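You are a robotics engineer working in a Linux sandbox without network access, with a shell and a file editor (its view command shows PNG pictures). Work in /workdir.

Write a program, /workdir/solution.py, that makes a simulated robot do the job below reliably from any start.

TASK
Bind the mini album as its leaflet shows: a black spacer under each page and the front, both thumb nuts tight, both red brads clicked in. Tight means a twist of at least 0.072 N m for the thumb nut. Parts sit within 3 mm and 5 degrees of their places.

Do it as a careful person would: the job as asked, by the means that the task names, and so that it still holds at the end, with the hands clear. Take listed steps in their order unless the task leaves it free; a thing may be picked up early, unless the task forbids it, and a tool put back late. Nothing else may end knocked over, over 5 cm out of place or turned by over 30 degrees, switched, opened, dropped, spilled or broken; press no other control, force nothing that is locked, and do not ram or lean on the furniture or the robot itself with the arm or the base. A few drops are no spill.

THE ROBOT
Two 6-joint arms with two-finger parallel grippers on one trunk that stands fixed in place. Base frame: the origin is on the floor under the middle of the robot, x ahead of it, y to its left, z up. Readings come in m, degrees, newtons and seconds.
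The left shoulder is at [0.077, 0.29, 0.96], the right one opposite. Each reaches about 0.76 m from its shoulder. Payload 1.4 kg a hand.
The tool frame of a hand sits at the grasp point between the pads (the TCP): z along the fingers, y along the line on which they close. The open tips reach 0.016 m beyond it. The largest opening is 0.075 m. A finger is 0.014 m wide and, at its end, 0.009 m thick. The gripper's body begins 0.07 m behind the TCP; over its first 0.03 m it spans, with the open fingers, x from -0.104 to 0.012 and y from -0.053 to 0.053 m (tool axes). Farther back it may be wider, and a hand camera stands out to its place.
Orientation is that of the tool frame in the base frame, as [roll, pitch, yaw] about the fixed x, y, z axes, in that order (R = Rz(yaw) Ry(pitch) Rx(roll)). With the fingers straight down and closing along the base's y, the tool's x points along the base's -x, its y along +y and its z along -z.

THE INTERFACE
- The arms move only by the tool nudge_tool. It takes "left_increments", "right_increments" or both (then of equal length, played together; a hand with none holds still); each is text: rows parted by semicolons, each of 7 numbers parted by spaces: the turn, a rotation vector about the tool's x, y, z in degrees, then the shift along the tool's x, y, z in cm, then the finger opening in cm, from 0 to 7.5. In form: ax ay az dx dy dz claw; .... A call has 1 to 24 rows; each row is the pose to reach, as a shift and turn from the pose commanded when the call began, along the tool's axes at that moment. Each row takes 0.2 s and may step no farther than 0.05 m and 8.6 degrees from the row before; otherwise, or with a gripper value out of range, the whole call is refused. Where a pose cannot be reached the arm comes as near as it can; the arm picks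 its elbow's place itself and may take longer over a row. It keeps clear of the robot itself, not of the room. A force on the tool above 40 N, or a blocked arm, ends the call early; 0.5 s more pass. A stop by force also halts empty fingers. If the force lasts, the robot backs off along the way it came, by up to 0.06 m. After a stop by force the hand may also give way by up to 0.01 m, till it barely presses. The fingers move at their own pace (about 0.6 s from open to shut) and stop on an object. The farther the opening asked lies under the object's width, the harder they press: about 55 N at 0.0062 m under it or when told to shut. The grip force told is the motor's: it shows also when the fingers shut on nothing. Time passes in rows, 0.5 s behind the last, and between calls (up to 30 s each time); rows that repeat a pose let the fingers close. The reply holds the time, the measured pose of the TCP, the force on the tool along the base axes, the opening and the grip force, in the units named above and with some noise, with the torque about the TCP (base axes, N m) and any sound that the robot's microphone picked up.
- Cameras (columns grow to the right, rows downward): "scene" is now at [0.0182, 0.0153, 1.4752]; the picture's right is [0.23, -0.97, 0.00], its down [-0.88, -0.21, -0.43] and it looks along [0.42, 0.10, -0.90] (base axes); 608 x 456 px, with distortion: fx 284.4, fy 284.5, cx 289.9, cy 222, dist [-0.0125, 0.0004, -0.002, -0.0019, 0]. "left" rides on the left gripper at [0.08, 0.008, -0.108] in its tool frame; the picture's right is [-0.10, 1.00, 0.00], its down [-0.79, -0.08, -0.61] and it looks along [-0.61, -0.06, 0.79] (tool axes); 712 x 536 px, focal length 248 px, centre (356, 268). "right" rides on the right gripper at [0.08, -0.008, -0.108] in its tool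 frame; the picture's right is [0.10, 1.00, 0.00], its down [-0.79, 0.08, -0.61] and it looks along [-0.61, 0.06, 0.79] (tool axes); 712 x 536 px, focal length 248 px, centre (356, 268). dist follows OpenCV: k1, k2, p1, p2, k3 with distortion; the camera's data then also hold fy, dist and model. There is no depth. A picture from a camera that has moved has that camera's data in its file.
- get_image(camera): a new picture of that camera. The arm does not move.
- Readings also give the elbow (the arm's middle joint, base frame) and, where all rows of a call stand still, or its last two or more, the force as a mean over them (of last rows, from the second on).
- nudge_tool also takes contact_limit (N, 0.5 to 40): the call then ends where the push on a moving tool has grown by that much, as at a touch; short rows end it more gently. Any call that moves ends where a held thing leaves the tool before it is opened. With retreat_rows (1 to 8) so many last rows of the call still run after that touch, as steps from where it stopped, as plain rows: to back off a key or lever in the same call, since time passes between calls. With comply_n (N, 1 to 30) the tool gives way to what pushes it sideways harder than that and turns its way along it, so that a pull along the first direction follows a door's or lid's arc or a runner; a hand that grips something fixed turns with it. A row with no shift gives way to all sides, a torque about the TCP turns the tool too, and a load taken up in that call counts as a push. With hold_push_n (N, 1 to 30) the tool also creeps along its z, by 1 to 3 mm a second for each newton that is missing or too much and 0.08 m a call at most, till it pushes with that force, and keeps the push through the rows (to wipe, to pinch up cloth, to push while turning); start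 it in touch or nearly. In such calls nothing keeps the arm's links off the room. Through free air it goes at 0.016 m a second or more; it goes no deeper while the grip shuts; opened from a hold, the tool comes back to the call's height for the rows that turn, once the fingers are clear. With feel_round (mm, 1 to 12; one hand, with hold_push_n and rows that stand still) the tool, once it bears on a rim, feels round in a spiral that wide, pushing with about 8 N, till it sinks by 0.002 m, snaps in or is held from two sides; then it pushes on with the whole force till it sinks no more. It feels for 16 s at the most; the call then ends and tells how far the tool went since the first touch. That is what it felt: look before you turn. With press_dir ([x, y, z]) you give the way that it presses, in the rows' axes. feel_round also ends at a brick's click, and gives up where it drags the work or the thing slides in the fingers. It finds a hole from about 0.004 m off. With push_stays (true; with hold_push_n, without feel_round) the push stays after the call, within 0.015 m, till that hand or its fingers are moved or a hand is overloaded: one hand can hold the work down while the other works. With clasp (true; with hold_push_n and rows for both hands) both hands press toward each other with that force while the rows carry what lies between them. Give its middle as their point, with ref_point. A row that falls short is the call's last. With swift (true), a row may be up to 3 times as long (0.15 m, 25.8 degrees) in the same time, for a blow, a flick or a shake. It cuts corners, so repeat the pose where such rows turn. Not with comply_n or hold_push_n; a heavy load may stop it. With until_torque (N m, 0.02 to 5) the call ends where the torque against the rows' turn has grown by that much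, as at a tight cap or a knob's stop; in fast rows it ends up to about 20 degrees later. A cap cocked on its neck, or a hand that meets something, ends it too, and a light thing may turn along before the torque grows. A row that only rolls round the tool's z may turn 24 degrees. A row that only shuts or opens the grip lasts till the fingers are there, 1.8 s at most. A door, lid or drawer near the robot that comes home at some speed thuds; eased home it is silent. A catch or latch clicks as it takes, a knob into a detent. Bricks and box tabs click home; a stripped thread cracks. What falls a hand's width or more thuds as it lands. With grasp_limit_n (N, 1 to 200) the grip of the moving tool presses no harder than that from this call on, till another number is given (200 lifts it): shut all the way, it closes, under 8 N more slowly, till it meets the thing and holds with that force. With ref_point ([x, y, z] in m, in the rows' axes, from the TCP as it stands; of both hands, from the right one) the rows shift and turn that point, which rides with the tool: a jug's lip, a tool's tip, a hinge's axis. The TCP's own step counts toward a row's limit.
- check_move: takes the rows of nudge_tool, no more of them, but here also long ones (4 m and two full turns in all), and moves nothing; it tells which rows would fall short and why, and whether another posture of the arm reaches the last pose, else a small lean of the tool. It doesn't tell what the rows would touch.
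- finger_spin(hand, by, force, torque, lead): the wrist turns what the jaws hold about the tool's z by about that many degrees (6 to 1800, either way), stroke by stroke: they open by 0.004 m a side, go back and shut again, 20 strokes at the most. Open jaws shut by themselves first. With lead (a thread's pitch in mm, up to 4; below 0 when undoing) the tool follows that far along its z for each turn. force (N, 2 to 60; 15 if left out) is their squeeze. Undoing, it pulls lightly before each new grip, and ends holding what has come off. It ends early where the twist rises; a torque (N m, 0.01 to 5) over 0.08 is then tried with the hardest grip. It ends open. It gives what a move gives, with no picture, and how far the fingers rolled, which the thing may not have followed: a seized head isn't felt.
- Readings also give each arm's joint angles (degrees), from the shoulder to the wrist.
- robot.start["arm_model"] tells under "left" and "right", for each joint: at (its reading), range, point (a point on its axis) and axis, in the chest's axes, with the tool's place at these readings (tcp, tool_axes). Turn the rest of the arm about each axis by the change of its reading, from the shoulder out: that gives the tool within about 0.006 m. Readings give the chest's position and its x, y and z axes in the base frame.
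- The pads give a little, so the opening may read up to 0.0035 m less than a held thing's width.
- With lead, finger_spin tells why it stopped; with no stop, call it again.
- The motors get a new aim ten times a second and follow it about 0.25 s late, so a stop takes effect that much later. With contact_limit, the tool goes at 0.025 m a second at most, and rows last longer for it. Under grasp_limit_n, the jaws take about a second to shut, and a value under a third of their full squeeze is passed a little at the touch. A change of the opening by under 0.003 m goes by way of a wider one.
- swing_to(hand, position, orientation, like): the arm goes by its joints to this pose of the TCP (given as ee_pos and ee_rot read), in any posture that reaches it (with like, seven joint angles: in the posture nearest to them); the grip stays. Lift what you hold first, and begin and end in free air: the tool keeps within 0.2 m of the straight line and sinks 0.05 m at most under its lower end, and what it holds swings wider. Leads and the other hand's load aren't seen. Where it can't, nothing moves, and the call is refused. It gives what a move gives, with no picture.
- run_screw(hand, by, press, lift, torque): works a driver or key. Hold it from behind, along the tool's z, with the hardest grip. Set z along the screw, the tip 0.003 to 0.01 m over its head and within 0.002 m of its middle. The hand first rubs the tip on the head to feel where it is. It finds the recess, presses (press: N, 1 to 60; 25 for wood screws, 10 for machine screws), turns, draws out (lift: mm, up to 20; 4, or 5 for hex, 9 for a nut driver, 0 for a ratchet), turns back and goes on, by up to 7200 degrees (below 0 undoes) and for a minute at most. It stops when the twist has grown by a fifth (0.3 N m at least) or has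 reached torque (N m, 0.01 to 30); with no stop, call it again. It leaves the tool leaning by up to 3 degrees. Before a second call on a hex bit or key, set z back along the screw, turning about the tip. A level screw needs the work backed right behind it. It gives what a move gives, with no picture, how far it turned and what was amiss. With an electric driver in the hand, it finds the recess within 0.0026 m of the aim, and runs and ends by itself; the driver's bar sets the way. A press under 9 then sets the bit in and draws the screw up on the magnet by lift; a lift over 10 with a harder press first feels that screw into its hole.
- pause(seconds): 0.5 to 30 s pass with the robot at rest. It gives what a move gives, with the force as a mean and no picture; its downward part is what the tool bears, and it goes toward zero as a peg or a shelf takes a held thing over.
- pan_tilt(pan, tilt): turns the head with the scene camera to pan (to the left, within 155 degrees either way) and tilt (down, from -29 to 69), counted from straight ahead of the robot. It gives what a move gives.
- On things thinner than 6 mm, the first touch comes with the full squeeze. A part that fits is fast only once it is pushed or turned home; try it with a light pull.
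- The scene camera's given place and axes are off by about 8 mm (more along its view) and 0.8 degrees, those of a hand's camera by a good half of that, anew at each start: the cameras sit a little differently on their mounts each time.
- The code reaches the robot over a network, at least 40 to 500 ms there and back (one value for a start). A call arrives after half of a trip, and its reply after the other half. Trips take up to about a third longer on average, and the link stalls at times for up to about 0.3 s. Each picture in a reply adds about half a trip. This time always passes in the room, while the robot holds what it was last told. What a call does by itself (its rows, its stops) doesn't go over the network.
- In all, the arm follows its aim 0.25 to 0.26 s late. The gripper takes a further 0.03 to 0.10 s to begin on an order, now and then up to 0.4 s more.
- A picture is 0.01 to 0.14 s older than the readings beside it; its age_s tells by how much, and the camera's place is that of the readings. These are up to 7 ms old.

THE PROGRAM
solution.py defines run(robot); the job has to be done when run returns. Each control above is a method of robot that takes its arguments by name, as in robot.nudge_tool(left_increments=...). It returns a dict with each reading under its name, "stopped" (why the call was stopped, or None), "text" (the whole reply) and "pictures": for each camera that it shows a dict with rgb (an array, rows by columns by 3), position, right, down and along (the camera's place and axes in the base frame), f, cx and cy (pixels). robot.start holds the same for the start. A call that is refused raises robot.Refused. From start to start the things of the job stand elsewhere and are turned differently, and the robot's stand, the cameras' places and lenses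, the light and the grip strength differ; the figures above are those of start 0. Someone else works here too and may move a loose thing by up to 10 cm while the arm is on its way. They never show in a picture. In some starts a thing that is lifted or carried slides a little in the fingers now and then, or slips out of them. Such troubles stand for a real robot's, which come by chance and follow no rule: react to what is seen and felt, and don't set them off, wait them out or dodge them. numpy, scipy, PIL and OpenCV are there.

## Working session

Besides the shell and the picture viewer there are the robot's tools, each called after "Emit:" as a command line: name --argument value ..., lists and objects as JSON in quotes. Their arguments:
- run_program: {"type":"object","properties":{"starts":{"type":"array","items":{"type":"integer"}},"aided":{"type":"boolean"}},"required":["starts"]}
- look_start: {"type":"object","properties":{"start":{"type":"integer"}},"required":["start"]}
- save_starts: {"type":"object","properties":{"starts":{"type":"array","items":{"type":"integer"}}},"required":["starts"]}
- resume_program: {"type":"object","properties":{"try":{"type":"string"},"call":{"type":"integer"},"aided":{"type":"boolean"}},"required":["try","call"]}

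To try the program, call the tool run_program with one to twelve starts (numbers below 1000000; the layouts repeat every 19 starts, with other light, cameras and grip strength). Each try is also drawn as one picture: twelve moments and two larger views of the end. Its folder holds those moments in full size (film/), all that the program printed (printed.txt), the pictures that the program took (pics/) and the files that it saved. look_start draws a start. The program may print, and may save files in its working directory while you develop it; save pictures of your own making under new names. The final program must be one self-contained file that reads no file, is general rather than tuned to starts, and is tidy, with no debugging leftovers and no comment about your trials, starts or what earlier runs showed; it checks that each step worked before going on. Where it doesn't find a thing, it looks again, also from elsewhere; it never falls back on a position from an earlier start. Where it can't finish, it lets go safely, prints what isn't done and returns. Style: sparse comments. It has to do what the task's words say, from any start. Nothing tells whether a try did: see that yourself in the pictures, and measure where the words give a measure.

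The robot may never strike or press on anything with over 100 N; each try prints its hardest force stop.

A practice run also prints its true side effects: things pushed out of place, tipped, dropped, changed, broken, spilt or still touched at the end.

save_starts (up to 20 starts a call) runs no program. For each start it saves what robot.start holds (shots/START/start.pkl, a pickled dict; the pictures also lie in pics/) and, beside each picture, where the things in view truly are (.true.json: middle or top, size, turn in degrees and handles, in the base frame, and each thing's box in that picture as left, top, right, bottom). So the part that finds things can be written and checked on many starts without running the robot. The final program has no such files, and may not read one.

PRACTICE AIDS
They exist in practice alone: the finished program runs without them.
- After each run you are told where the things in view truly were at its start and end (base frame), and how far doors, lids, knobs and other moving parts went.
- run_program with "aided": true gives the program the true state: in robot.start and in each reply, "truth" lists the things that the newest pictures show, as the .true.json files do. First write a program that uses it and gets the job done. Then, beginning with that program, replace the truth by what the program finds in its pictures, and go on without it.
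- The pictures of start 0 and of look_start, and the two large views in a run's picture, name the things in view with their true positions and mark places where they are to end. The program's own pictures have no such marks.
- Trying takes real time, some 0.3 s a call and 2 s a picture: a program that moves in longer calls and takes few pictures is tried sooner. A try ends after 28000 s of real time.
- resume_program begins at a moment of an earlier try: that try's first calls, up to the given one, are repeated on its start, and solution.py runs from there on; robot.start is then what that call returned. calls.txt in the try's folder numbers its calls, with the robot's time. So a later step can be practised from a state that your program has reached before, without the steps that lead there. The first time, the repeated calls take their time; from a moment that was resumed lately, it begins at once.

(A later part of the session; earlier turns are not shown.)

```bash
cd /workdir && cat src/d_task.py
```

```text
# ---------------------------------------------------------------- the job

PAGES = ('blue', 'red', 'cream', 'green')       # the leaflet's order, from the back up
HALF_TURN = level((0, 0, 0), np.pi)
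BITE = 4.5 * MM                                 # how far the fingertips reach below a sheet's top face
SHOULDER = 7 * MM                               # where a post widens, from its tip
GOOD = .72                                      # share of an outline that has to be found
THREAD = 6 * 360 * DEG                          # how far a nut turns from where it takes hold
TIGHT = .155                                    # N m at the wrist, of which about .06 is friction
REACH = 103 * DEG                               # how far the wrist rolls either way on a nut


def lowest(hand):
    return apply(hand, np.array(box(-6, 6, 0, 0, TIP, TIP)) * MM)[:, 2].min()


def grip_pose(ahead, heading, tilt, height):
    """The hand in a thing's frame, its fingertips so far ahead of the middle and reaching down to a height."""
    hand = hand_pose((0, 0, 0), heading, tilt)
    tips = apply(hand, (0, 0, TIP * MM))
    return moved(hand, (ahead * np.cos(heading) - tips[0], ahead * np.sin(heading) - tips[1], height - lowest(hand)))


class Part:
    def __init__(self, name, shapes, width, height):
        self.name, self.shapes, self.width = name, shapes, width * MM
        self.height = height * MM               # of its frame over the table, as it is laid out
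        self.opening = min(self.width + 18 * MM, OPEN)
        self.T = self.fell = None
        self.barred, self.refuted = [], []


class Sheet(Part):
    """A flat part that goes on the posts."""

    def __init__(self, name, shapes, width, thickness):
        super().__init__(name, shapes, width, 13 + thickness)
        self.thickness = thickness * MM
        self.strip = name == 'spacer'
        self.holes = np.array([(s * HOLE_X, 0 if self.strip else HOLE_Y, -thickness) for s in (-1, 1)]) * MM

    def hangs_over(self, goal):
        return norm(apply(inv(goal) @ self.T, self.holes)[:, :2] - self.holes[:, :2], axis=1).max() < 5 * MM

    def lies_at(self, goal):
        gap = apply(inv(goal) @ self.T, self.holes)[:, 2].max() + self.thickness
        return gap < (3.2 if self.name == 'front' else 4.5) * MM

    def grips(self, _):
        """Ways to hold it clear of the rails it lies on, each with its cost."""
        for heading in (0, np.pi):
            for tilt in (15, 20, 25, 30, 35) if self.strip else (-28, -22, -15, -10, 0, 10, 15, 20, 25, 30):
                for offset in (0, -22, 22, -40, 40) if self.strip else (0, -12, 12, -48, 48, 55):
                    cost = abs(tilt - 10) * .4 + abs(offset) * (1.5 if self.strip else .4) + 8 * (offset > 20) + 35 * (tilt < -15)
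                    yield cost, grip_pose(offset * MM, heading, tilt * DEG, -BITE)


class Knob(Part):
    """A nut or a brad; its frame is in the middle of the face that it stands on."""

    def __init__(self, name, shapes, width, height, place, clear):
        super().__init__(name, shapes, width, height)
        self.place, self.clear = np.array(place) * MM, clear * MM
        self.doubt, self.upright, self.arm = None, False, None
        self.turned, self.misses = 0.0, 0

    def put(self, T, across, up):
        self.T, self.doubt = level(T[:3, 3], 0), np.diag([across, across, up]) ** 2

    def grips(self, bearing):
        for tilt in (0,) if self.upright else (0, 15, 20, 25, 30, 35, 40, 44, 47, 50, 52):
            for aside in (REACH / DEG - 4,) if self.upright else (0, -20, 20):
                ahead = 3 * MM if tilt else 0
                yield tilt * .5 + abs(aside) * .1, grip_pose(ahead, bearing + aside * DEG, tilt * DEG, self.clear)


class Job:
    def __init__(self, robot):
        self.robot = robot
        self.arms = [Arm(robot, 'right'), Arm(robot, 'left')]
        self.album = self.table = self.block = None
        self.height = 0.0
        self.todo, self.done, self.vacant = [], [], []
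        for name in PAGES + ('front',):
            shapes, thickness = (front_model(), COVER) if name == 'front' else (page_model(name), CARD)
            self.todo += [Sheet('spacer', spacer_model(), 16, STRIP), Sheet(name, shapes, 2 * HALF_WIDTH, thickness)]
        self.todo += [Knob('nut', nut_model(), 18, 0, (s * HOLE_X, HOLE_Y), 3) for s in (-1, 1)]
        self.todo += [Knob('brad', brad_model(), 14.4, BLOCK, (s * BRAD_X, BRAD_Y), 2.2) for s in (-1, 1)]

    def left(self, name):
        return [part for part in self.todo if part.name == name]

    def seat(self, part):
        """A part's place on the album as it now stands."""
        if isinstance(part, Knob):
            return pose((*part.place, self.height))
        return pose((0, HOLE_Y * MM - part.holes[0, 1], self.height + part.thickness))

    def album_model(self):
        sheets = [part for part in self.done if isinstance(part, Sheet)]
        knobs = [part for part in self.done if isinstance(part, Knob)]
        holder, *back = back_model()
        closed = len(sheets) == 2 * len(PAGES) + 2
        model = [holder._replace(weight=.5 if closed else 1), *back]
        if len(sheets) > 2:
            model[1:] = [s._replace(side=0) for s in back]
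        for sheet in sheets[:-2]:
            model += placed([sheet.shapes[0]._replace(side=0)], sheet.seat)
        for sheet in sheets[-2:]:
            model += placed(sheet.shapes, sheet.seat, 1 if sheet.name == 'front' else .2)
        capped = sum(part.name == 'nut' and part.arm is not None for part in self.done + self.todo)
        model += posts(self.height / MM)[capped:]
        return model + [s for knob in knobs for s in placed(knob.shapes, knob.seat, .5)]

    # ------------------------------------------------------------ getting about

    def travel(self, arm, target, within=4 * MM):
        safe = self.album[2, 3] + (68 + 12 * (self.height > 28 * MM)) * MM
        if apart(arm.tool(), target) > 30 * MM or norm(turn_of(inv(arm.tool()) @ target)) > 15 * DEG:
            arm.rise(safe)
            high = above(target, max(safe - target[2, 3], 0))
            arm.go(target if arm.solve(high) is None else high, 12 * MM)
        if arm.miss(target) > within:
            arm.go(target, within)

    def hover(self, arm, spot, heading, tilt):
        """Takes up a viewpoint, or the nearest one that the arm reaches."""
        inward = np.r_[arm.points[0, :2] - spot[:2], 0]
        poses = (hand_pose(spot + share * inward, heading, tilt) for share in np.arange(0, .4, .03))
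        target = next((T for T in poses if arm.ease(T) > 7), None)
        if target is not None:
            self.travel(arm, target, 12 * MM)
        return arm.look(self.table)

    def park(self, arm):
        if not arm.parked:
            if self.album is not None:
                arm.rise(self.album[2, 3] + 110 * MM)
            aside = arm.chest @ hand_pose((.25, .37 if arm.side == 'left' else -.37, .04), 0)
            arm.go(arm.actual(arm.solve(aside, model=arm.nominal)), 20 * MM)
            arm.parked = True

    def use(self, arm):
        for other in self.arms:
            if other is not arm:
                self.park(other)
        arm.parked = False

    def fouls(self, part, hand):
        """Whether an open finger would come down on a post."""
        column = np.array([(s * HOLE_X, HOLE_Y, z) for s in (-1, 1) for z in np.linspace(0, POST, 10)]) * MM
        x, y, z = apply(inv(hand) @ self.album, column).T
        up = TIP * MM - z
        beside = (abs(y) > part.width / 2 - 3 * MM) & (abs(y) < part.opening / 2 + 8 * MM + .2 * up)
        return np.any(beside & (up > -2 * MM) & (x < 12 * MM) & (x > -12 * MM - .8 * up))

    def plan(self, part, start, goals):
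        """The cheapest way to carry a part from start to one of the goals: cost, arm, grip and goal."""
        def ease(T):
            return min(arm.ease(above(T @ grip, h), part.opening) for h in (0, 55 * MM))

        best = None
        options = [(cost + 6 * arm.parked, arm, grip) for arm in self.arms for cost, grip in part.grips(arm.bearing(start))]
        for cost, arm, grip in sorted(options, key=lambda option: option[0]):
            if best and cost + 4 > best[0]:
                break
            barred = any(arm is other and np.allclose(start @ grip, T, atol=.03) for other, T in part.barred)
            first = -1 if barred or self.fouls(part, start @ grip) else ease(start)
            if first < 3:
                continue
            for goal in goals:
                room = min(first, ease(goal))
                if room > 3 and (best is None or cost + 200 / room < best[0]):
                    best = cost + 200 / room, arm, grip, goal
        return best

    # ------------------------------------------------------------ finding things

    def overview(self):
        for arm in self.arms:
            self.park(arm)
        picture = self.robot.get_image(camera='scene')['pictures']['scene']
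        view = View(picture, camera_of(picture))
        view.hide([shape(box(0, PLATE_EDGE / MM, -400, 400, PLATE_TOP / MM, PLATE_TOP / MM), 'black')], self.arms[0].chest, 3)
        for arm in self.arms:
            view.hide([shape(box(-110, 110, -70, 70, -250, 20), 'black')], arm.tool())
        return view

    def find_album(self):
        middle = self.arms[0].chest[:3, 3] + (.42, 0, -.2)
        for pan in (None, 0, -25, 25):
            if pan is not None:
                self.robot.pan_tilt(pan=pan, tilt=62)
            view = self.overview().balance(middle, .25)
            starts = [search(view, back_model(), middle + (0, 0, z), .22, ALL_ROUND[::2], step=3 * MM)[0][1] for z in (-.04, 0, .04)]
            found = best_of(fit(view, back_model(), T @ flip, spread(15, 30, .3, 5), (5, 4, 3, 3, 2, 1.5))
                            for T in starts for flip in (np.eye(4), HALF_TURN))
            if found.score > .5:
                self.album = level(found.T[:3, 3], yaw_of(found.T))
                self.table = self.album[2, 3] - HOLDER_DEPTH * MM
                view.balance(self.album[:3, 3], .25)
                for name in ('front',) + PAGES + ('spacer', 'brad', 'nut'):
                    self.survey(view, name, self.album[:2, 3], .45, .05)
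                return
        raise Trouble('the album is not in view')

    def survey(self, view, name, middle, radius, least, on_album=False):
        """Looks for the missing parts of a name in a view, on the table or else on the album."""
        missing = [part for part in self.left(name) if part.T is None]
        if not missing:
            return
        if not on_album:
            view.hide(self.album_model(), self.album)
        for part in self.todo:
            if part.T is not None and not part.name == name == 'brad':
                view.hide(part.shapes[:1], part.T)
        shapes, count = (block_model(len(self.left(name))), 1) if name == 'brad' else (missing[0].shapes, len(missing))
        height = self.album[2, 3] + self.height + PANEL * MM if on_album else self.table + missing[0].height
        places = spot(view, shapes, np.r_[middle, height], radius, count + 3, not on_album)
        places = [(merit * .4 ** sum(apart(T, R) < 35 * MM for R in missing[0].refuted), T) for merit, T in places]
        places = sorted(places, key=lambda place: -place[0])[:count]
        places = [T for merit, T in places if merit > max(least, .4 * places[0][0])]
        if name == 'brad' and places:
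            self.set_block(places[0], 8 * MM)
        for part, T in zip(missing * (name != 'brad'), sorted(places, key=lambda T: -T[0, 3])):
            if isinstance(part, Knob):
                part.put(T, 10 * MM, 3 * MM)
            else:
                part.T = level(T[:3, 3], yaw_of(T))

    def set_block(self, T, doubt):
        """Places the brads' block, and with it the brads: the nearer one first."""
        self.block = level(T[:3, 3], yaw_of(T))
        brads = self.left('brad')
        places = [self.block @ pose((x * MM, 0, 0)) for x in (-BLOCK_X, BLOCK_X)[:len(brads)]]
        for brad, place in zip(brads, sorted(places, key=lambda T: norm(T[:2, 3] - self.arms[0].points[0, :2]))):
            brad.put(place, doubt, doubt / 2)

    def scan(self, part, middle, radius, on_album=False):
        """Looks for a missing part round a place, with the camera of the nearer hand if it gets there."""
        if part.T is not None:
            return
        for arm in sorted(self.arms, key=lambda arm: norm(middle - arm.points[0, :2])):
            bearing = arm.bearing(level((*middle, 0), 0))
            room = np.clip((norm(middle - arm.points[0, :2]) - .26) / .09, -.5, 1)
            place = np.r_[middle - .09 * room * np.array([np.cos(bearing), np.sin(bearing)]), self.table + .16]
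            try:
                self.use(arm)
                arm.claw = OPEN
                view = self.hover(arm, place, bearing, 25 * DEG * max(room, 0))
            except Trouble as trouble:
                print(trouble)
                continue
            self.survey(view, part.name, middle, radius, .15, on_album)
            return

    def find(self, part):
        """Looks for a missing part where it fell or lay, on the album, and then all over the table."""
        album = self.album[:2, 3]
        if part.fell is not None:
            self.scan(part, part.fell, .14)
            if norm(part.fell - album) < .15 and part.name != 'brad':
                self.scan(part, album, .09, True)
        for middle in np.linspace(part.refuted[-1][:2, 3], album, 3) if part.refuted else ():
            self.scan(part, middle, .14)
        if part.T is None and len(part.refuted) < 4:
            self.survey(self.overview().balance(self.album[:3, 3], .25), part.name, album, .42, .05)
        for shift in ((.2, -.1), (0, -.2), (.1, .1), (-.1, .15), (-.05, .28), (-.13, -.1)):
            self.scan(part, album + shift, .16)

    def lose(self, part):
        part.refuted.append(part.T)
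        part.T = None

    # ------------------------------------------------------------ measuring

    def calibrate(self, arm):
        """Views of the album from several sides tell the arm's errors."""
        def match(view, flip, shift):
            found = measure(view, self.album_model(), moved(self.album @ flip, shift), 50 * MM)
            for lift in (18, -18, 36, -36):
                if found.score < GOOD + .1:
                    guess = moved(self.album @ flip, shift + (0, 0, lift * MM))
                    found = best_of([found, measure(view, self.album_model(), guess, 50 * MM)])
            return settle(view, self.album_model(), found)

        self.use(arm)
        arm.claw = OPEN
        bearing = arm.bearing(self.album)
        views = []
        for ahead, aside, height, turn, tilt in ((0, 0, 120, 0, 0), (-20, 40, 90, 75, 15), (60, 0, 95, 0, 25),
                                                 (-20, -40, 90, -75, 15), (-40, 0, 85, 0, 0)):
            place = apply(level(self.album[:3, 3], bearing), np.array([ahead, aside, height]) * MM)
            views.append(self.hover(arm, place, bearing + turn * DEG, tilt * DEG))
        flips = (np.eye(4),) if any(a.calibrated for a in self.arms) else (np.eye(4), HALF_TURN)
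        first = best_of(match(views[0], flip, np.zeros(3)) for flip in flips)
        shift = (first.T - self.album)[:3, 3] * (first.score > GOOD)
        if first.score > GOOD + .15:
            flips = [flip for flip in flips if abs(wrap(yaw_of(first.T) - yaw_of(self.album @ flip))) < 90 * DEG]
        trials = [[match(view, flip, shift) for view in views] for flip in flips]
        side = int(np.argmax([sum(f.score for f in fits) for fits in trials]))
        good = [(view, found) for view, found in zip(views, trials[side]) if found.score > GOOD]
        if len(good) < 3 or not arm.seat_camera(views):
            return
        self.album = self.album @ flips[side]
        for view, found in good:
            arm.forget(0)
            arm.learn(view, found, self.album)
        arm.calibrated, arm.grey = True, np.median([view.grey for view in views], axis=0)

    def sight_album(self, arm, view):
        model = self.album_model()
        found = settle(view, model, fit(view, model, self.album, spread(3, 3, .3, .4), (7, 5, 4, 3, 2, 1.5)))
        if found.score < GOOD and found.seen > 200:
            found = best_of([found, settle(view, model, measure(view, model, self.album, 15 * MM, 4))])
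        good = found.score > GOOD - .1 and (found.seen > 200 or norm((found.T - self.album)[:3, 3]) < 4 * MM)
        if good:
            arm.learn(view, found, self.album)
        return good

    def recognise(self, view, shapes, guess, tries):
        """The true pose of a long part near the guess, sought within growing radii, turns and other heights."""
        for radius, turn, lift in tries:
            flips = (np.eye(4), HALF_TURN) if radius else (np.eye(4),)
            found = best_of(measure(view, shapes, above(guess @ flip, lift * MM), radius * MM, turn) for flip in flips)
            if found.score > GOOD and found.seen > 80 and agreement(view, shapes, found.T) > .6:
                return settle(view, shapes, found).T
        return None

    def sight(self, arm, sheet, tries):
        view = arm.look(self.table)
        if self.height and apart(sheet.T, self.album) > 70 * MM:
            view.hide(self.album_model(), self.album)
        found = self.recognise(view, sheet.shapes, sheet.T, tries)
        if found is not None:
            flipped = sheet.strip and abs(wrap(yaw_of(found) - yaw_of(sheet.T))) > 90 * DEG
            sheet.T = found @ HALF_TURN if flipped else found
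        return found is not None

    def sight_held(self, arm, part):
        """Measures how the part sits in the fingers, and gives the view with the part masked."""
        view = arm.look(self.table)
        if abs(arm.width - part.width) > 5 * MM:
            raise Trouble('the %s is not in the fingers' % part.name)
        guess = arm.tool() @ arm.held
        if isinstance(part, Knob):
            sunk, _ = lock_on(view, part.shapes, guess, upward(-7 * MM, 3 * MM))
            found = fit(view, part.shapes, sunk, spread(.1, 1, .3, .1), (3, 2, 1.5))
            slip = found.T[2, 3] - guess[2, 3]
            if abs(slip) > MM:
                arm.held = inv(arm.tool()) @ above(guess, slip)
        else:
            found = measure(view, part.shapes, guess)
            for x, angle in ((0, 6), (0, -6), (6, 0), (-6, 0), (0, 14), (0, -14), (12, 0), (-12, 0)):
                if found.score < GOOD + .05:
                    found = best_of([found, measure(view, part.shapes, guess @ pose((x * MM, 0, 0), (0, angle * DEG, 0)))])
            if found.score < GOOD - .1:
                raise Trouble('the %s is not seen in the fingers' % part.name)
            arm.held = inv(arm.tool()) @ found.T
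        view.hide(part.shapes, found.T)
        return view

    def check(self, arm, part):
        return self.sight_album(arm, self.sight_held(arm, part))

    # ------------------------------------------------------------ handling

    def reach(self, arm, target, across, below, over):
        def there():
            off = (arm.tool() - target)[:3, 3]
            return norm(off[:2]) < across and -below < off[2] < over

        arm.go(target, tries=8, until=there)
        arm.relax()

    def seize(self, arm, part, target=None):
        """Shuts the fingers on a part, anew if the hand has crept up or down from its target meanwhile."""
        for again in range(4):
            if again:
                arm.grip(part.opening)
                self.reach(arm, target, 1.5 * MM, MM, MM)
            arm.grip(0, 50)
            if abs(arm.width - part.width) > 4 * MM:
                arm.grip(part.opening)
                return False
            if target is None or abs((arm.tool() - target)[2, 3]) < 2.2 * MM:
                break
        arm.held = inv(arm.tool()) @ part.T
        arm.held[1, 3] = 0
        return True

    def lift(self, arm):
        arm.go(above(arm.tool(), 12 * MM), tries=1, pace=8 * MM)

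    def let_go(self, arm, part):
        if part.name != 'nut' or part.arm is None:
            arm.relax()
        arm.grip(part.width + 9 * MM)
        arm.held = None
        arm.go(above(arm.tool(), 25 * MM), tries=1, pace=12 * MM)

    def lay_down(self, arm, part, goal):
        self.travel(arm, above(goal @ inv(arm.held), 12 * MM))
        self.sight_held(arm, part)
        self.reach(arm, goal @ inv(arm.held), 2 * MM, 2 * MM, MM)
        self.let_go(arm, part)
        part.T = goal

    def feel(self, arm, contact, attempt, swing, force, ease_off=True):
        """One try at feeling a thing in; each attempt sways in another way."""
        sway = self.album[:3, :2].T[::1 if attempt % 2 else -1] * swing * (1, .7, 1.25)[attempt % 3]
        arm.feel(contact, sway, force, attempt * np.array([2.4, 3.9]), ease_off)

    # ------------------------------------------------------------ the sheets

    def take(self, arm, sheet, grip):
        """Picks a sheet up; False if it does not lie as it was thought to."""
        self.use(arm)
        arm.claw = sheet.opening
        self.travel(arm, above(sheet.T @ grip, 45 * MM))
        before = sheet.T
        if not self.sight(arm, sheet, ((22, 12, 0), (22, 12, -14), (130, 90, 0), (130, 90, -14))):
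            self.lose(sheet)
            return False
        if apart(before, sheet.T) > 30 * MM or abs(wrap(yaw_of(before) - yaw_of(sheet.T))) > 15 * DEG:
            return False
        arm.go(above(sheet.T @ grip, 14 * MM), 2 * MM, tries=2)
        before = sheet.T
        if not self.sight(arm, sheet, ((0, 0, 0), (12, 8, 0))) or apart(before, sheet.T) > 8 * MM:
            return False
        if sheet.T[2, 3] < self.table + 8 * MM or sheet.fell is not None:
            self.reach(arm, above(sheet.T @ grip, BITE), 2.5 * MM, 2 * MM, 2 * MM)
            if (arm.tool() - sheet.T @ grip)[2, 3] > BITE + 8 * MM:
                raise Trouble('something is in the way of the fingers')
            arm.press(above(sheet.T @ grip, BITE - sheet.thickness), 1.5)
            return self.seize(arm, sheet)
        self.reach(arm, sheet.T @ grip, 2.5 * MM, 1.5 * MM, MM)
        return self.seize(arm, sheet, sheet.T @ grip)

    def hole_offsets(self, arm, sheet):
        """From the posts' tips to the underside of the holes."""
        holes = apply(inv(self.album) @ arm.tool() @ arm.held, sheet.holes)
        return holes[np.argsort(holes[:, 0])] - np.array([(s * HOLE_X, HOLE_Y, POST) for s in (-1, 1)]) * MM

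    def thread(self, arm, sheet, goal):
        """Lowers a sheet over the posts' tips, past their shoulders and down to the stack."""
        def hand(depth, aside=(0, 0)):
            return moved(goal, self.album[:3, :3] @ (*aside, POST * MM - self.height - depth)) @ inv(arm.held)

        if not sheet.hangs_over(goal):
            self.travel(arm, hand(-14 * MM, (0, (-12 if sheet.strip else -22) * MM)))
            self.check(arm, sheet)
            arm.go(hand(-4 * MM), tries=1, pace=15 * MM)
        self.check(arm, sheet)
        floor = self.album[2, 3] + self.height + (PANEL * MM if sheet.strip else 0) + 1.2 * MM
        trim, along = np.zeros((2, 2))
        force, deepest, stalled = 2.2, -1.0, 0
        for attempt in range(36):
            off = self.hole_offsets(arm, sheet)
            depth, aside = -off[:, 2].mean(), off[:, :2].mean(0)
            on_tips = depth < .8 * MM
            bottom = min(POST * MM - self.height, lowest(hand(0)) - floor)
            stalled += 1
            if depth > deepest + 2 * MM:
                force, deepest, stalled = 2.2, depth, 0
            elif arm.reply[arm.side + '_wrist_force'][2] < 4:
                force = min(force + .7, 4 if on_tips else 6)
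            yielding = aside - aside.clip(-2 * MM, 2 * MM)
            if abs(off[:, :2] * (on_tips, 1)).max() > 4.5 * MM and off[:, 2].min() < MM:
                arm.go(above(arm.tool(), 5 * MM - off[:, 2].min()), tries=1, pace=8 * MM)
                deepest = -1.0
            elif on_tips:
                trim = np.clip(trim - .4 * (aside - along) * (attempt > 0 and depth > -3 * MM), -2 * MM, 2 * MM)
                along = np.array([(0, 0, 0, -2.5, 0, 2.5)[stalled % 6] * MM, 0])
                self.feel(arm, hand(-MM, trim + along), attempt, 2.5 * MM, force)
            elif stalled > 4 and depth > min(bottom - 4 * MM, SHOULDER + 6 * MM):
                break
            elif depth < min(SHOULDER + 2.3 * MM, bottom):
                contact = hand(np.clip(SHOULDER, depth, depth + 4 * MM), yielding)
                self.feel(arm, contact, attempt, 2.5 * MM, force, depth < SHOULDER + MM)
            elif depth < bottom - 2.5 * MM:
                arm.press(hand(bottom, yielding), force - 2.2, 10)
            else:
                break
            self.check(arm, sheet)
        else:
            raise Trouble('the %s does not go down the posts' % sheet.name)
        self.let_go(arm, sheet)

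    def seated(self, arm, sheet, goal):
        """Sees whether a sheet that was let go lies in its place."""
        view = arm.look(self.table)
        found = fit(view, sheet.shapes, goal, spread(1, 3, 2, .5), (8, 6, 4, 3, 2, 1.5))
        for lift, angle in ((6, 0), (4, 5), (4, -5), (14, 0), (POST - SHOULDER / MM - self.height / MM, 0)):
            if found.score < GOOD + .1:
                guess = above(goal, lift * MM) @ pose(turn=(0, angle * DEG, 0))
                other = fit(view, sheet.shapes, guess, spread(1, 5, 3, .5), (8, 6, 4, 3, 2, 1.5))
                found = other if other.score > found.score + .08 else found
        relative = inv(view.camera) @ found.T
        view.hide(sheet.shapes, found.T)
        self.sight_album(arm, view)
        sheet.T = view.camera @ relative
        return found.score < GOOD or sheet.lies_at(goal)

    def bind(self, sheet):
        seat = self.album @ self.seat(sheet)
        goals = [seat, seat @ HALF_TURN] if sheet.strip else [seat]
        hanging = [goal for goal in goals if sheet.hangs_over(goal)]
        if hanging and sheet.lies_at(hanging[0]):
            return True
        way = self.plan(sheet, sheet.T, hanging or goals)
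        direct = way is not None
        if not direct or way[0] > 50 and sheet.fell is None and not hanging:
            stops = [T @ flip for T in self.vacant if .05 < apart(T, sheet.T) < .15 for flip in (np.eye(4), HALF_TURN)]
            onward = [self.plan(sheet, T, goals) for T in stops]
            detour = self.plan(sheet, sheet.T, [T for T, then in zip(stops, onward) if then and then[0] < 50])
            if detour:
                way, direct = detour, False
        if way is None:
            self.lose(sheet)
            raise Trouble('the %s lies out of reach' % sheet.name)
        _, arm, grip, goal = way
        try:
            if not self.take(arm, sheet, grip):
                return False
        except Trouble:
            sheet.barred.append((arm, sheet.T @ grip))
            if arm.reply['stopped']:
                self.lose(sheet)
            raise
        if direct and not (sheet.strip or hanging) and sheet.fell is None:
            self.vacant.append(sheet.T)
        sheet.fell = None
        if not sheet.hangs_over(goal):
            self.lift(arm)
        if not direct:
            self.lay_down(arm, sheet, goal)
            return False
        self.thread(arm, sheet, goal)
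        return self.seated(arm, sheet, goal)
```

```bash
cd /workdir && cat src/e_knobs.py
```

```text
    # ------------------------------------------------------------ nuts and brads

    def look_past(self, arm, knob):
        """A view that shows a knob on the album, with the arm's errors checked against the album."""
        view = arm.look(self.table)
        hidden = view.hidden.copy()
        view.hide(knob.shapes, knob.T, 5)
        self.sight_album(arm, view)
        view.hidden = hidden
        return view

    def sight_knob(self, arm, knob, radius=0.0):
        """Refines a knob's place by one more view; a view tells its direction well and its distance poorly."""
        on_album = apart(knob.T, self.album) < 60 * MM
        view = self.look_past(arm, knob) if on_album else arm.look(self.table)
        if not on_album:
            view.hide(self.album_model(), self.album)
        if knob.name == 'brad' and radius and not on_album:
            tries = ((25, 12, 0), (25, 12, -10), (25, 12, 10), (120, 90, 0))
            block = self.recognise(view, block_model(len(self.left('brad'))), self.block, tries)
            if block is None:
                return False
            self.set_block(block, 2 * MM)
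        elif radius:
            knob.T, _ = lock_on(view, knob.shapes, knob.T, sideways(radius))
        if on_album:
            guess, share = lock_on(view, knob.shapes, knob.T, sideways(6 * MM))
            found = fit(view, knob.shapes, guess, spread(2, .1, .3, .1), (3, 3, 2, 1.5))
        else:
            found, share = gauge(view, knob.shapes, knob.T)
        if found.score < .5 or share < .35:
            return False
        ray = found.T[:3, 3] + (0, 0, 6 * MM) - view.camera[:3, 3]
        noise = np.outer(ray, ray) * (.018 if found.score > .8 else .04) ** 2 + np.eye(3) * (.3 * MM) ** 2
        doubt = knob.doubt + np.diag([1, 1, 0] if on_album else [.4, .4, .4]) ** 2 * MM ** 2
        gain = doubt @ inv(doubt + noise)
        knob.T, knob.doubt = moved(knob.T, gain @ (found.T - knob.T)[:3, 3]), doubt - gain @ doubt
        return True

    def take_knob(self, arm, knob, grip):
        self.use(arm)
        arm.claw = knob.opening
        knob.put(knob.T, 10 * MM, (.1 if knob.upright else 5) * MM)
        for height, radius in ((45, 28), (18, 0), (7, 0))[knob.upright:]:
            self.travel(arm, above(knob.T @ grip, height * MM))
            before = knob.T
            if not self.sight_knob(arm, knob, radius * MM):
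                self.lose(knob)
                return False
            if apart(before, knob.T) > 30 * MM or arm.ease(knob.T @ grip, knob.opening) < 0:
                return False
        self.reach(arm, knob.T @ grip, 1.2 * MM, MM, MM)
        self.sight_knob(arm, knob)
        if not knob.upright:
            ray = (arm.tool() @ arm.mount - knob.T)[:3, 3]
            knob.T = moved(knob.T, (0, 6, -4, 10)[knob.misses % 4] * MM * ray / norm(ray))
        if arm.miss(knob.T @ grip) > 1.6 * MM:
            self.reach(arm, knob.T @ grip, 1.2 * MM, MM, MM)
        got = self.seize(arm, knob, knob.T @ grip)
        knob.misses += not got
        return got

    def tow(self, arm, brad, other):
        """Draws the block nearer by the brad in the fingers, if the other one stands too far out."""
        bearing = arm.bearing(other.T)
        inward = -np.array([np.cos(bearing), np.sin(bearing), 0])
        hand = other.T @ grip_pose(3 * MM, bearing, 47 * DEG, other.clear)
        for shift in np.arange(0, 45, 5) * MM:
            if min(arm.ease(moved(hand, shift * inward + (0, 0, h)), other.opening) for h in (0, 55 * MM)) > 3:
                break
        if shift > 10 * MM:
            before = arm.tool()
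            arm.play([before] * 4 + between(before, moved(before, shift * inward), 16), np.r_[1, 2, np.full(18, 3)])
            arm.relax()
            way = (arm.tool() - before)[:3, 3] * (1, 1, 0)
            self.block, brad.T, other.T = (moved(T, way) for T in (self.block, brad.T, other.T))

    def fetch(self, knob, place):
        """Picks a knob up so that it can be set on a place; gives the arm and the knob's pose there."""
        way = self.plan(knob, knob.T, [level(place[:3, 3], turn * DEG) for turn in (0, 30, -30)])
        if way is None:
            way = self.plan(knob, moved(knob.T, (-20 * MM, 0, 0)), [level(place[:3, 3], 0)])
        if way is None:
            self.lose(knob)
            raise Trouble('the %s lies out of reach' % knob.name)
        _, arm, grip, goal = way
        try:
            if not self.take_knob(arm, knob, grip):
                return None
        except Trouble:
            if arm.held is None:
                self.lose(knob)
            raise
        if knob.name == 'brad' and len(self.left('brad')) > 1:
            other = self.left('brad')[1]
            self.tow(arm, knob, other)
            if apart(self.block @ pose((-BLOCK_X * MM, 0, 0)), other.T) > BLOCK_X * MM:
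                self.block = self.block @ HALF_TURN
        self.lift(arm)
        return arm, goal

    def offset(self, arm, goal):
        return (arm.tool() @ arm.held - goal)[:3, 3]

    def enter(self, arm, knob, goal, rim, swing):
        """Feels a knob onto its post or into its hole; it is in when it lies clearly lower than when set beside."""
        beside = moved(goal, -5.5 * MM * np.sign(knob.place[0]) * self.album[:3, 0])
        self.travel(arm, above(beside, rim + 10 * MM) @ inv(arm.held))
        self.check(arm, knob)
        arm.go(above(beside, rim + 3 * MM) @ inv(arm.held), tries=1)
        arm.clicked = False
        arm.press(above(beside, rim) @ inv(arm.held), 2.6)
        self.check(arm, knob)
        ahead = (arm.tool() @ (-1, 0, 1, 0))[:3] * (1, 1, 0)
        top, sunk, trim = arm.read[2, 3], 0.0, np.zeros(3)
        for attempt, aside in enumerate((0, 0, 1.5, -1.5, 0, 3, -3, 1.5, 0, -1.5, 4.5, -4.5)):
            aside = (aside + 1.2 * (not knob.upright)) * MM * ahead / norm(ahead)
            contact = moved(goal @ inv(arm.held), trim + aside)
            contact[2, 3] = arm.tool()[2, 3] + sunk
            self.feel(arm, contact, attempt, swing, 2.4)
            for least in (.8 * MM, 1.5 * MM, np.inf):
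                self.check(arm, knob)
                off = self.offset(arm, goal) * (1, 1, 0)
                top = max(top, arm.read[2, 3])
                sunk = top - arm.read[2, 3]
                if arm.clicked or sunk > 2.1 * MM and norm(off) < 5 * MM:
                    return True
                if sunk < least:
                    break
                self.feel(arm, above(arm.tool(), -.5 * MM), attempt, .4 * swing, 3.5, False)
            trim = np.clip(trim - .5 * (off - aside), -4 * MM, 4 * MM)
        arm.go(above(arm.tool(), 10 * MM), tries=1, pace=8 * MM)
        return False

    def set_in(self, arm, knob, goal, rim, swing):
        if not any(self.enter(arm, knob, goal, rim, swing) for _ in range(3)):
            raise Trouble('the %s does not find its way in' % knob.name)

    def start_nut(self, nut):
        """Sets a nut on its post with the fingers upright; gives the arm, which still holds it."""
        label = self.album @ pose((.4 * nut.place[0], -7 * MM, self.height))
        nut.upright = bool(apart(nut.T, label) < 25 * MM)
        got = self.fetch(nut, label)
        if not got:
            return None
        arm, goal = got
        if not nut.upright or arm.width > nut.width - .4 * MM:
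            self.travel(arm, above(goal, 12 * MM) @ inv(arm.held))
            self.check(arm, nut)
            arm.go(above(goal, 3 * MM) @ inv(arm.held), 1.5 * MM)
            self.check(arm, nut)
            arm.press(goal @ inv(arm.held), 1, 6)
            nut.put(level(np.r_[(arm.tool() @ arm.held)[:2, 3], label[2, 3]], 0), 2 * MM, .1 * MM)
            self.let_go(arm, nut)
            return None
        seat = self.album @ self.seat(nut)
        heading = yaw_of(inv(arm.held)) + np.pi
        goal = level(seat[:3, 3], arm.bearing(seat) + REACH - heading)
        self.set_in(arm, nut, goal, self.album[2, 3] + POST * MM - seat[2, 3], 2 * MM)
        return arm

    def post(self, arm, seat, heading):
        """A nut's seat, turned to a heading that counts from the arm's bearing."""
        return level(seat[:3, 3], arm.bearing(seat) + heading)

    def heading(self, arm, seat):
        return wrap(yaw_of(arm.tool()) + np.pi - arm.bearing(seat))

    def turn(self, arm, nut, seat, angle, rows, trim, force=1.3):
        """Turns the nut in the fingers clockwise, bearing down on it; tells by how much the wrist stays behind."""
        begin = self.heading(arm, seat)
        grip = inv(self.post(arm, seat, begin)) @ arm.tool()
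        angle = min(angle, begin + REACH)
        speeds = np.r_[0, .4, .8, np.ones(rows - 5), .6, .2]
        path = [moved(self.post(arm, seat, begin - t * angle) @ grip, t * trim) for t in np.cumsum(speeds) / speeds.sum()]
        try:
            arm.play(path, force, swift=True)
        finally:
            nut.turned += begin - self.heading(arm, seat)
        trim[:2] += .6 * (arm.tool() - path[-1])[:2, 3].clip(-3 * MM, 3 * MM)
        trim[:2] = trim[:2].clip(-4 * MM, 4 * MM)
        return self.heading(arm, seat) - begin + angle

    def tighten(self, arm, nut, seat):
        """A stroke in short steps with a firm grip; True as soon as the nut withstands the wrist."""
        arm.grip(0, 42)
        tight = False
        while not tight and self.heading(arm, seat) > 8 * DEG - REACH:
            behind = self.turn(arm, nut, seat, 18 * DEG, 7, np.zeros(3), 4)
            torque = arm.reply[arm.side + '_wrist_torque'][2]
            tight = torque > TIGHT - .015 and torque + behind * STIFFNESS[5] > 2 * TIGHT
        arm.play([arm.tool()] * 4, 1.3)
        return tight

    def turn_back(self, arm, nut, seat, trim):
        """Rolls the open fingers back round the nut, and tells how high it stands."""
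        begin = self.heading(arm, seat)
        speeds = np.r_[.3, np.ones(10), .5, .15]
        heights = np.r_[np.full(10, 8), 7, 6, 5.5] * MM
        arm.play([moved(self.post(arm, seat, begin + t * (REACH - begin)) @ grip_pose(0, 0, 0, h), t * trim)
                  for t, h in zip(np.cumsum(speeds) / speeds.sum(), heights)], swift=True)
        height = self.knob_height(arm, nut, seat)
        target = self.post(arm, seat, REACH) @ grip_pose(0, 0, 0, 5.5 * MM)
        off = (arm.tool() - target)[:3, 3]
        trim -= .3 * off.clip(-3 * MM, 3 * MM)
        if norm(off[:2]) > 2 * MM or abs(off[2]) > 2.5 * MM:
            self.reach(arm, target, 2 * MM, 2.5 * MM, 2.5 * MM)
        return height

    def knob_height(self, arm, knob, seat):
        """How far a knob at its place stands over the front; None if it is not there."""
        view = self.look_past(arm, knob)
        guess, share = lock_on(view, knob.shapes, seat, upward(-2 * MM, 11 * MM))
        found = fit(view, knob.shapes, guess, spread(.15, 1, .3, .1), (3, 2, 1.5))
        if share < .6:
            return None
        knob.T = above(seat, found.T[2, 3] - seat[2, 3])
        return knob.T[2, 3] - seat[2, 3]

    def screw_on(self, nut):
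        seat = self.album @ self.seat(nut)
        forth, back = np.zeros((2, 3))
        if nut.arm is None:
            arm = nut.arm = self.start_nut(nut)
            if not arm:
                return False
            nut.T, nut.turned = above(seat, self.offset(arm, seat)[2]), 0.0
            arm.held = None
            self.turn(arm, nut, seat, 2 * REACH, 22, forth)
        else:
            arm = nut.arm
            self.use(arm)
            self.travel(arm, self.post(arm, seat, REACH) @ grip_pose(0, 0, 0, 25 * MM))
            self.knob_height(arm, nut, seat)
        for _ in range(18):
            arm.grip(nut.opening)
            if self.turn_back(arm, nut, seat, back) is None:
                nut.arm = None
                self.lose(nut)
                raise Trouble('the nut is not on its post')
            if nut.turned < THREAD - 2 * REACH - 30 * DEG:
                arm.grip(0, 14)
                self.turn(arm, nut, seat, 2 * REACH, 20, forth)
            elif self.tighten(arm, nut, seat):
                self.let_go(arm, nut)
                height = self.knob_height(arm, nut, seat)
                return nut.turned > THREAD - 90 * DEG or height is not None and height < 2.5 * MM
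        raise Trouble('the nut does not get tight')

    def push_home(self, arm, brad, seat):
        """Presses on a brad that stands in its hole, with the shut fingertips."""
        top = self.post(arm, seat, 0) @ grip_pose(0, 0, 0, BRAD_HEIGHT * MM)
        self.use(arm)
        arm.grip(0, 10)
        self.travel(arm, above(top, 18 * MM))
        if self.knob_height(arm, brad, seat) is None:
            brad.arm = None
            self.lose(brad)
            raise Trouble('the brad is not in its hole')
        self.reach(arm, above(top, 6 * MM), 1.5 * MM, 2 * MM, 2 * MM)
        for force in (5, 9):
            if not arm.clicked:
                arm.press(top, force)
        arm.relax()
        arm.go(above(top, 18 * MM), tries=1, pace=12 * MM)
        height = self.knob_height(arm, brad, seat)
        return arm.clicked or height is not None and height < 2 * MM

    def click_in(self, brad):
        seat = self.album @ self.seat(brad)
        if brad.arm is None:
            got = self.fetch(brad, seat)
            if not got:
                return False
            arm, goal = got
            self.set_in(arm, brad, goal, PIN * MM, 2.5 * MM)
            brad.arm = arm
            brad.put(seat, .3 * MM, 2 * MM)
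            for force in (3, 5.5):
                if not arm.clicked:
                    arm.press(goal @ inv(arm.held), force)
            self.let_go(arm, brad)
        return brad.arm.clicked or self.push_home(brad.arm, brad, seat)

    # ------------------------------------------------------------ the whole

    def recover(self, part):
        """Puts back what is still in the fingers, and lifts the hands clear."""
        for arm in self.arms:
            if arm.held is not None and apart(part.T, self.album @ self.seat(part)) < 4 * MM:
                self.let_go(arm, part)
            elif arm.held is not None and abs(arm.width - part.width) > 5 * MM:
                part.T, part.fell, arm.held = None, (arm.tool() @ arm.held)[:2, 3], None
            elif arm.held is not None:
                arm.rise(self.album[2, 3] + 68 * MM)
                self.lay_down(arm, part, part.T)
            elif not arm.parked:
                arm.grip(part.opening)
            if not arm.parked:
                arm.rise(self.album[2, 3] + 80 * MM)

    def fit_part(self, part):
        step = dict(nut=self.screw_on, brad=self.click_in).get(part.name, self.bind)
        for _ in range(14):
            try:
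                if part.T is None:
                    self.find(part)
                if part.T is not None and step(part):
                    return
            except Trouble as trouble:
                print(trouble)
                try:
                    self.recover(part)
                except Trouble as trouble:
                    print(trouble)
        raise Trouble('the %s is not fitted' % part.name)

    def work(self):
        self.find_album()
        for arm in reversed(self.arms):
            for _ in range(3):
                try:
                    if not arm.calibrated:
                        self.calibrate(arm)
                except Trouble as trouble:
                    print(trouble)
            if not arm.calibrated:
                raise Trouble('the %s camera does not make out the album' % arm.side)
        while self.todo:
            part = self.todo[0]
            self.fit_part(part)
            part.seat = self.seat(part)
            self.height += part.thickness if isinstance(part, Sheet) else 0
            self.done.append(self.todo.pop(0))

    def withdraw(self):
        """Opens the fingers and takes the hands away."""
        for arm in self.arms:
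            for _ in range(3):
                try:
                    if arm.held is not None:
                        self.let_go(arm, self.todo[0])
                    self.park(arm)
                except Trouble as trouble:
                    print(trouble)


def run(robot):
    job = Job(robot)
    try:
        job.work()
    except Trouble as trouble:
        print(trouble)
    job.withdraw()
    print('Not done: ' + ', '.join(part.name for part in job.todo) if job.todo else 'The album is bound.')
```

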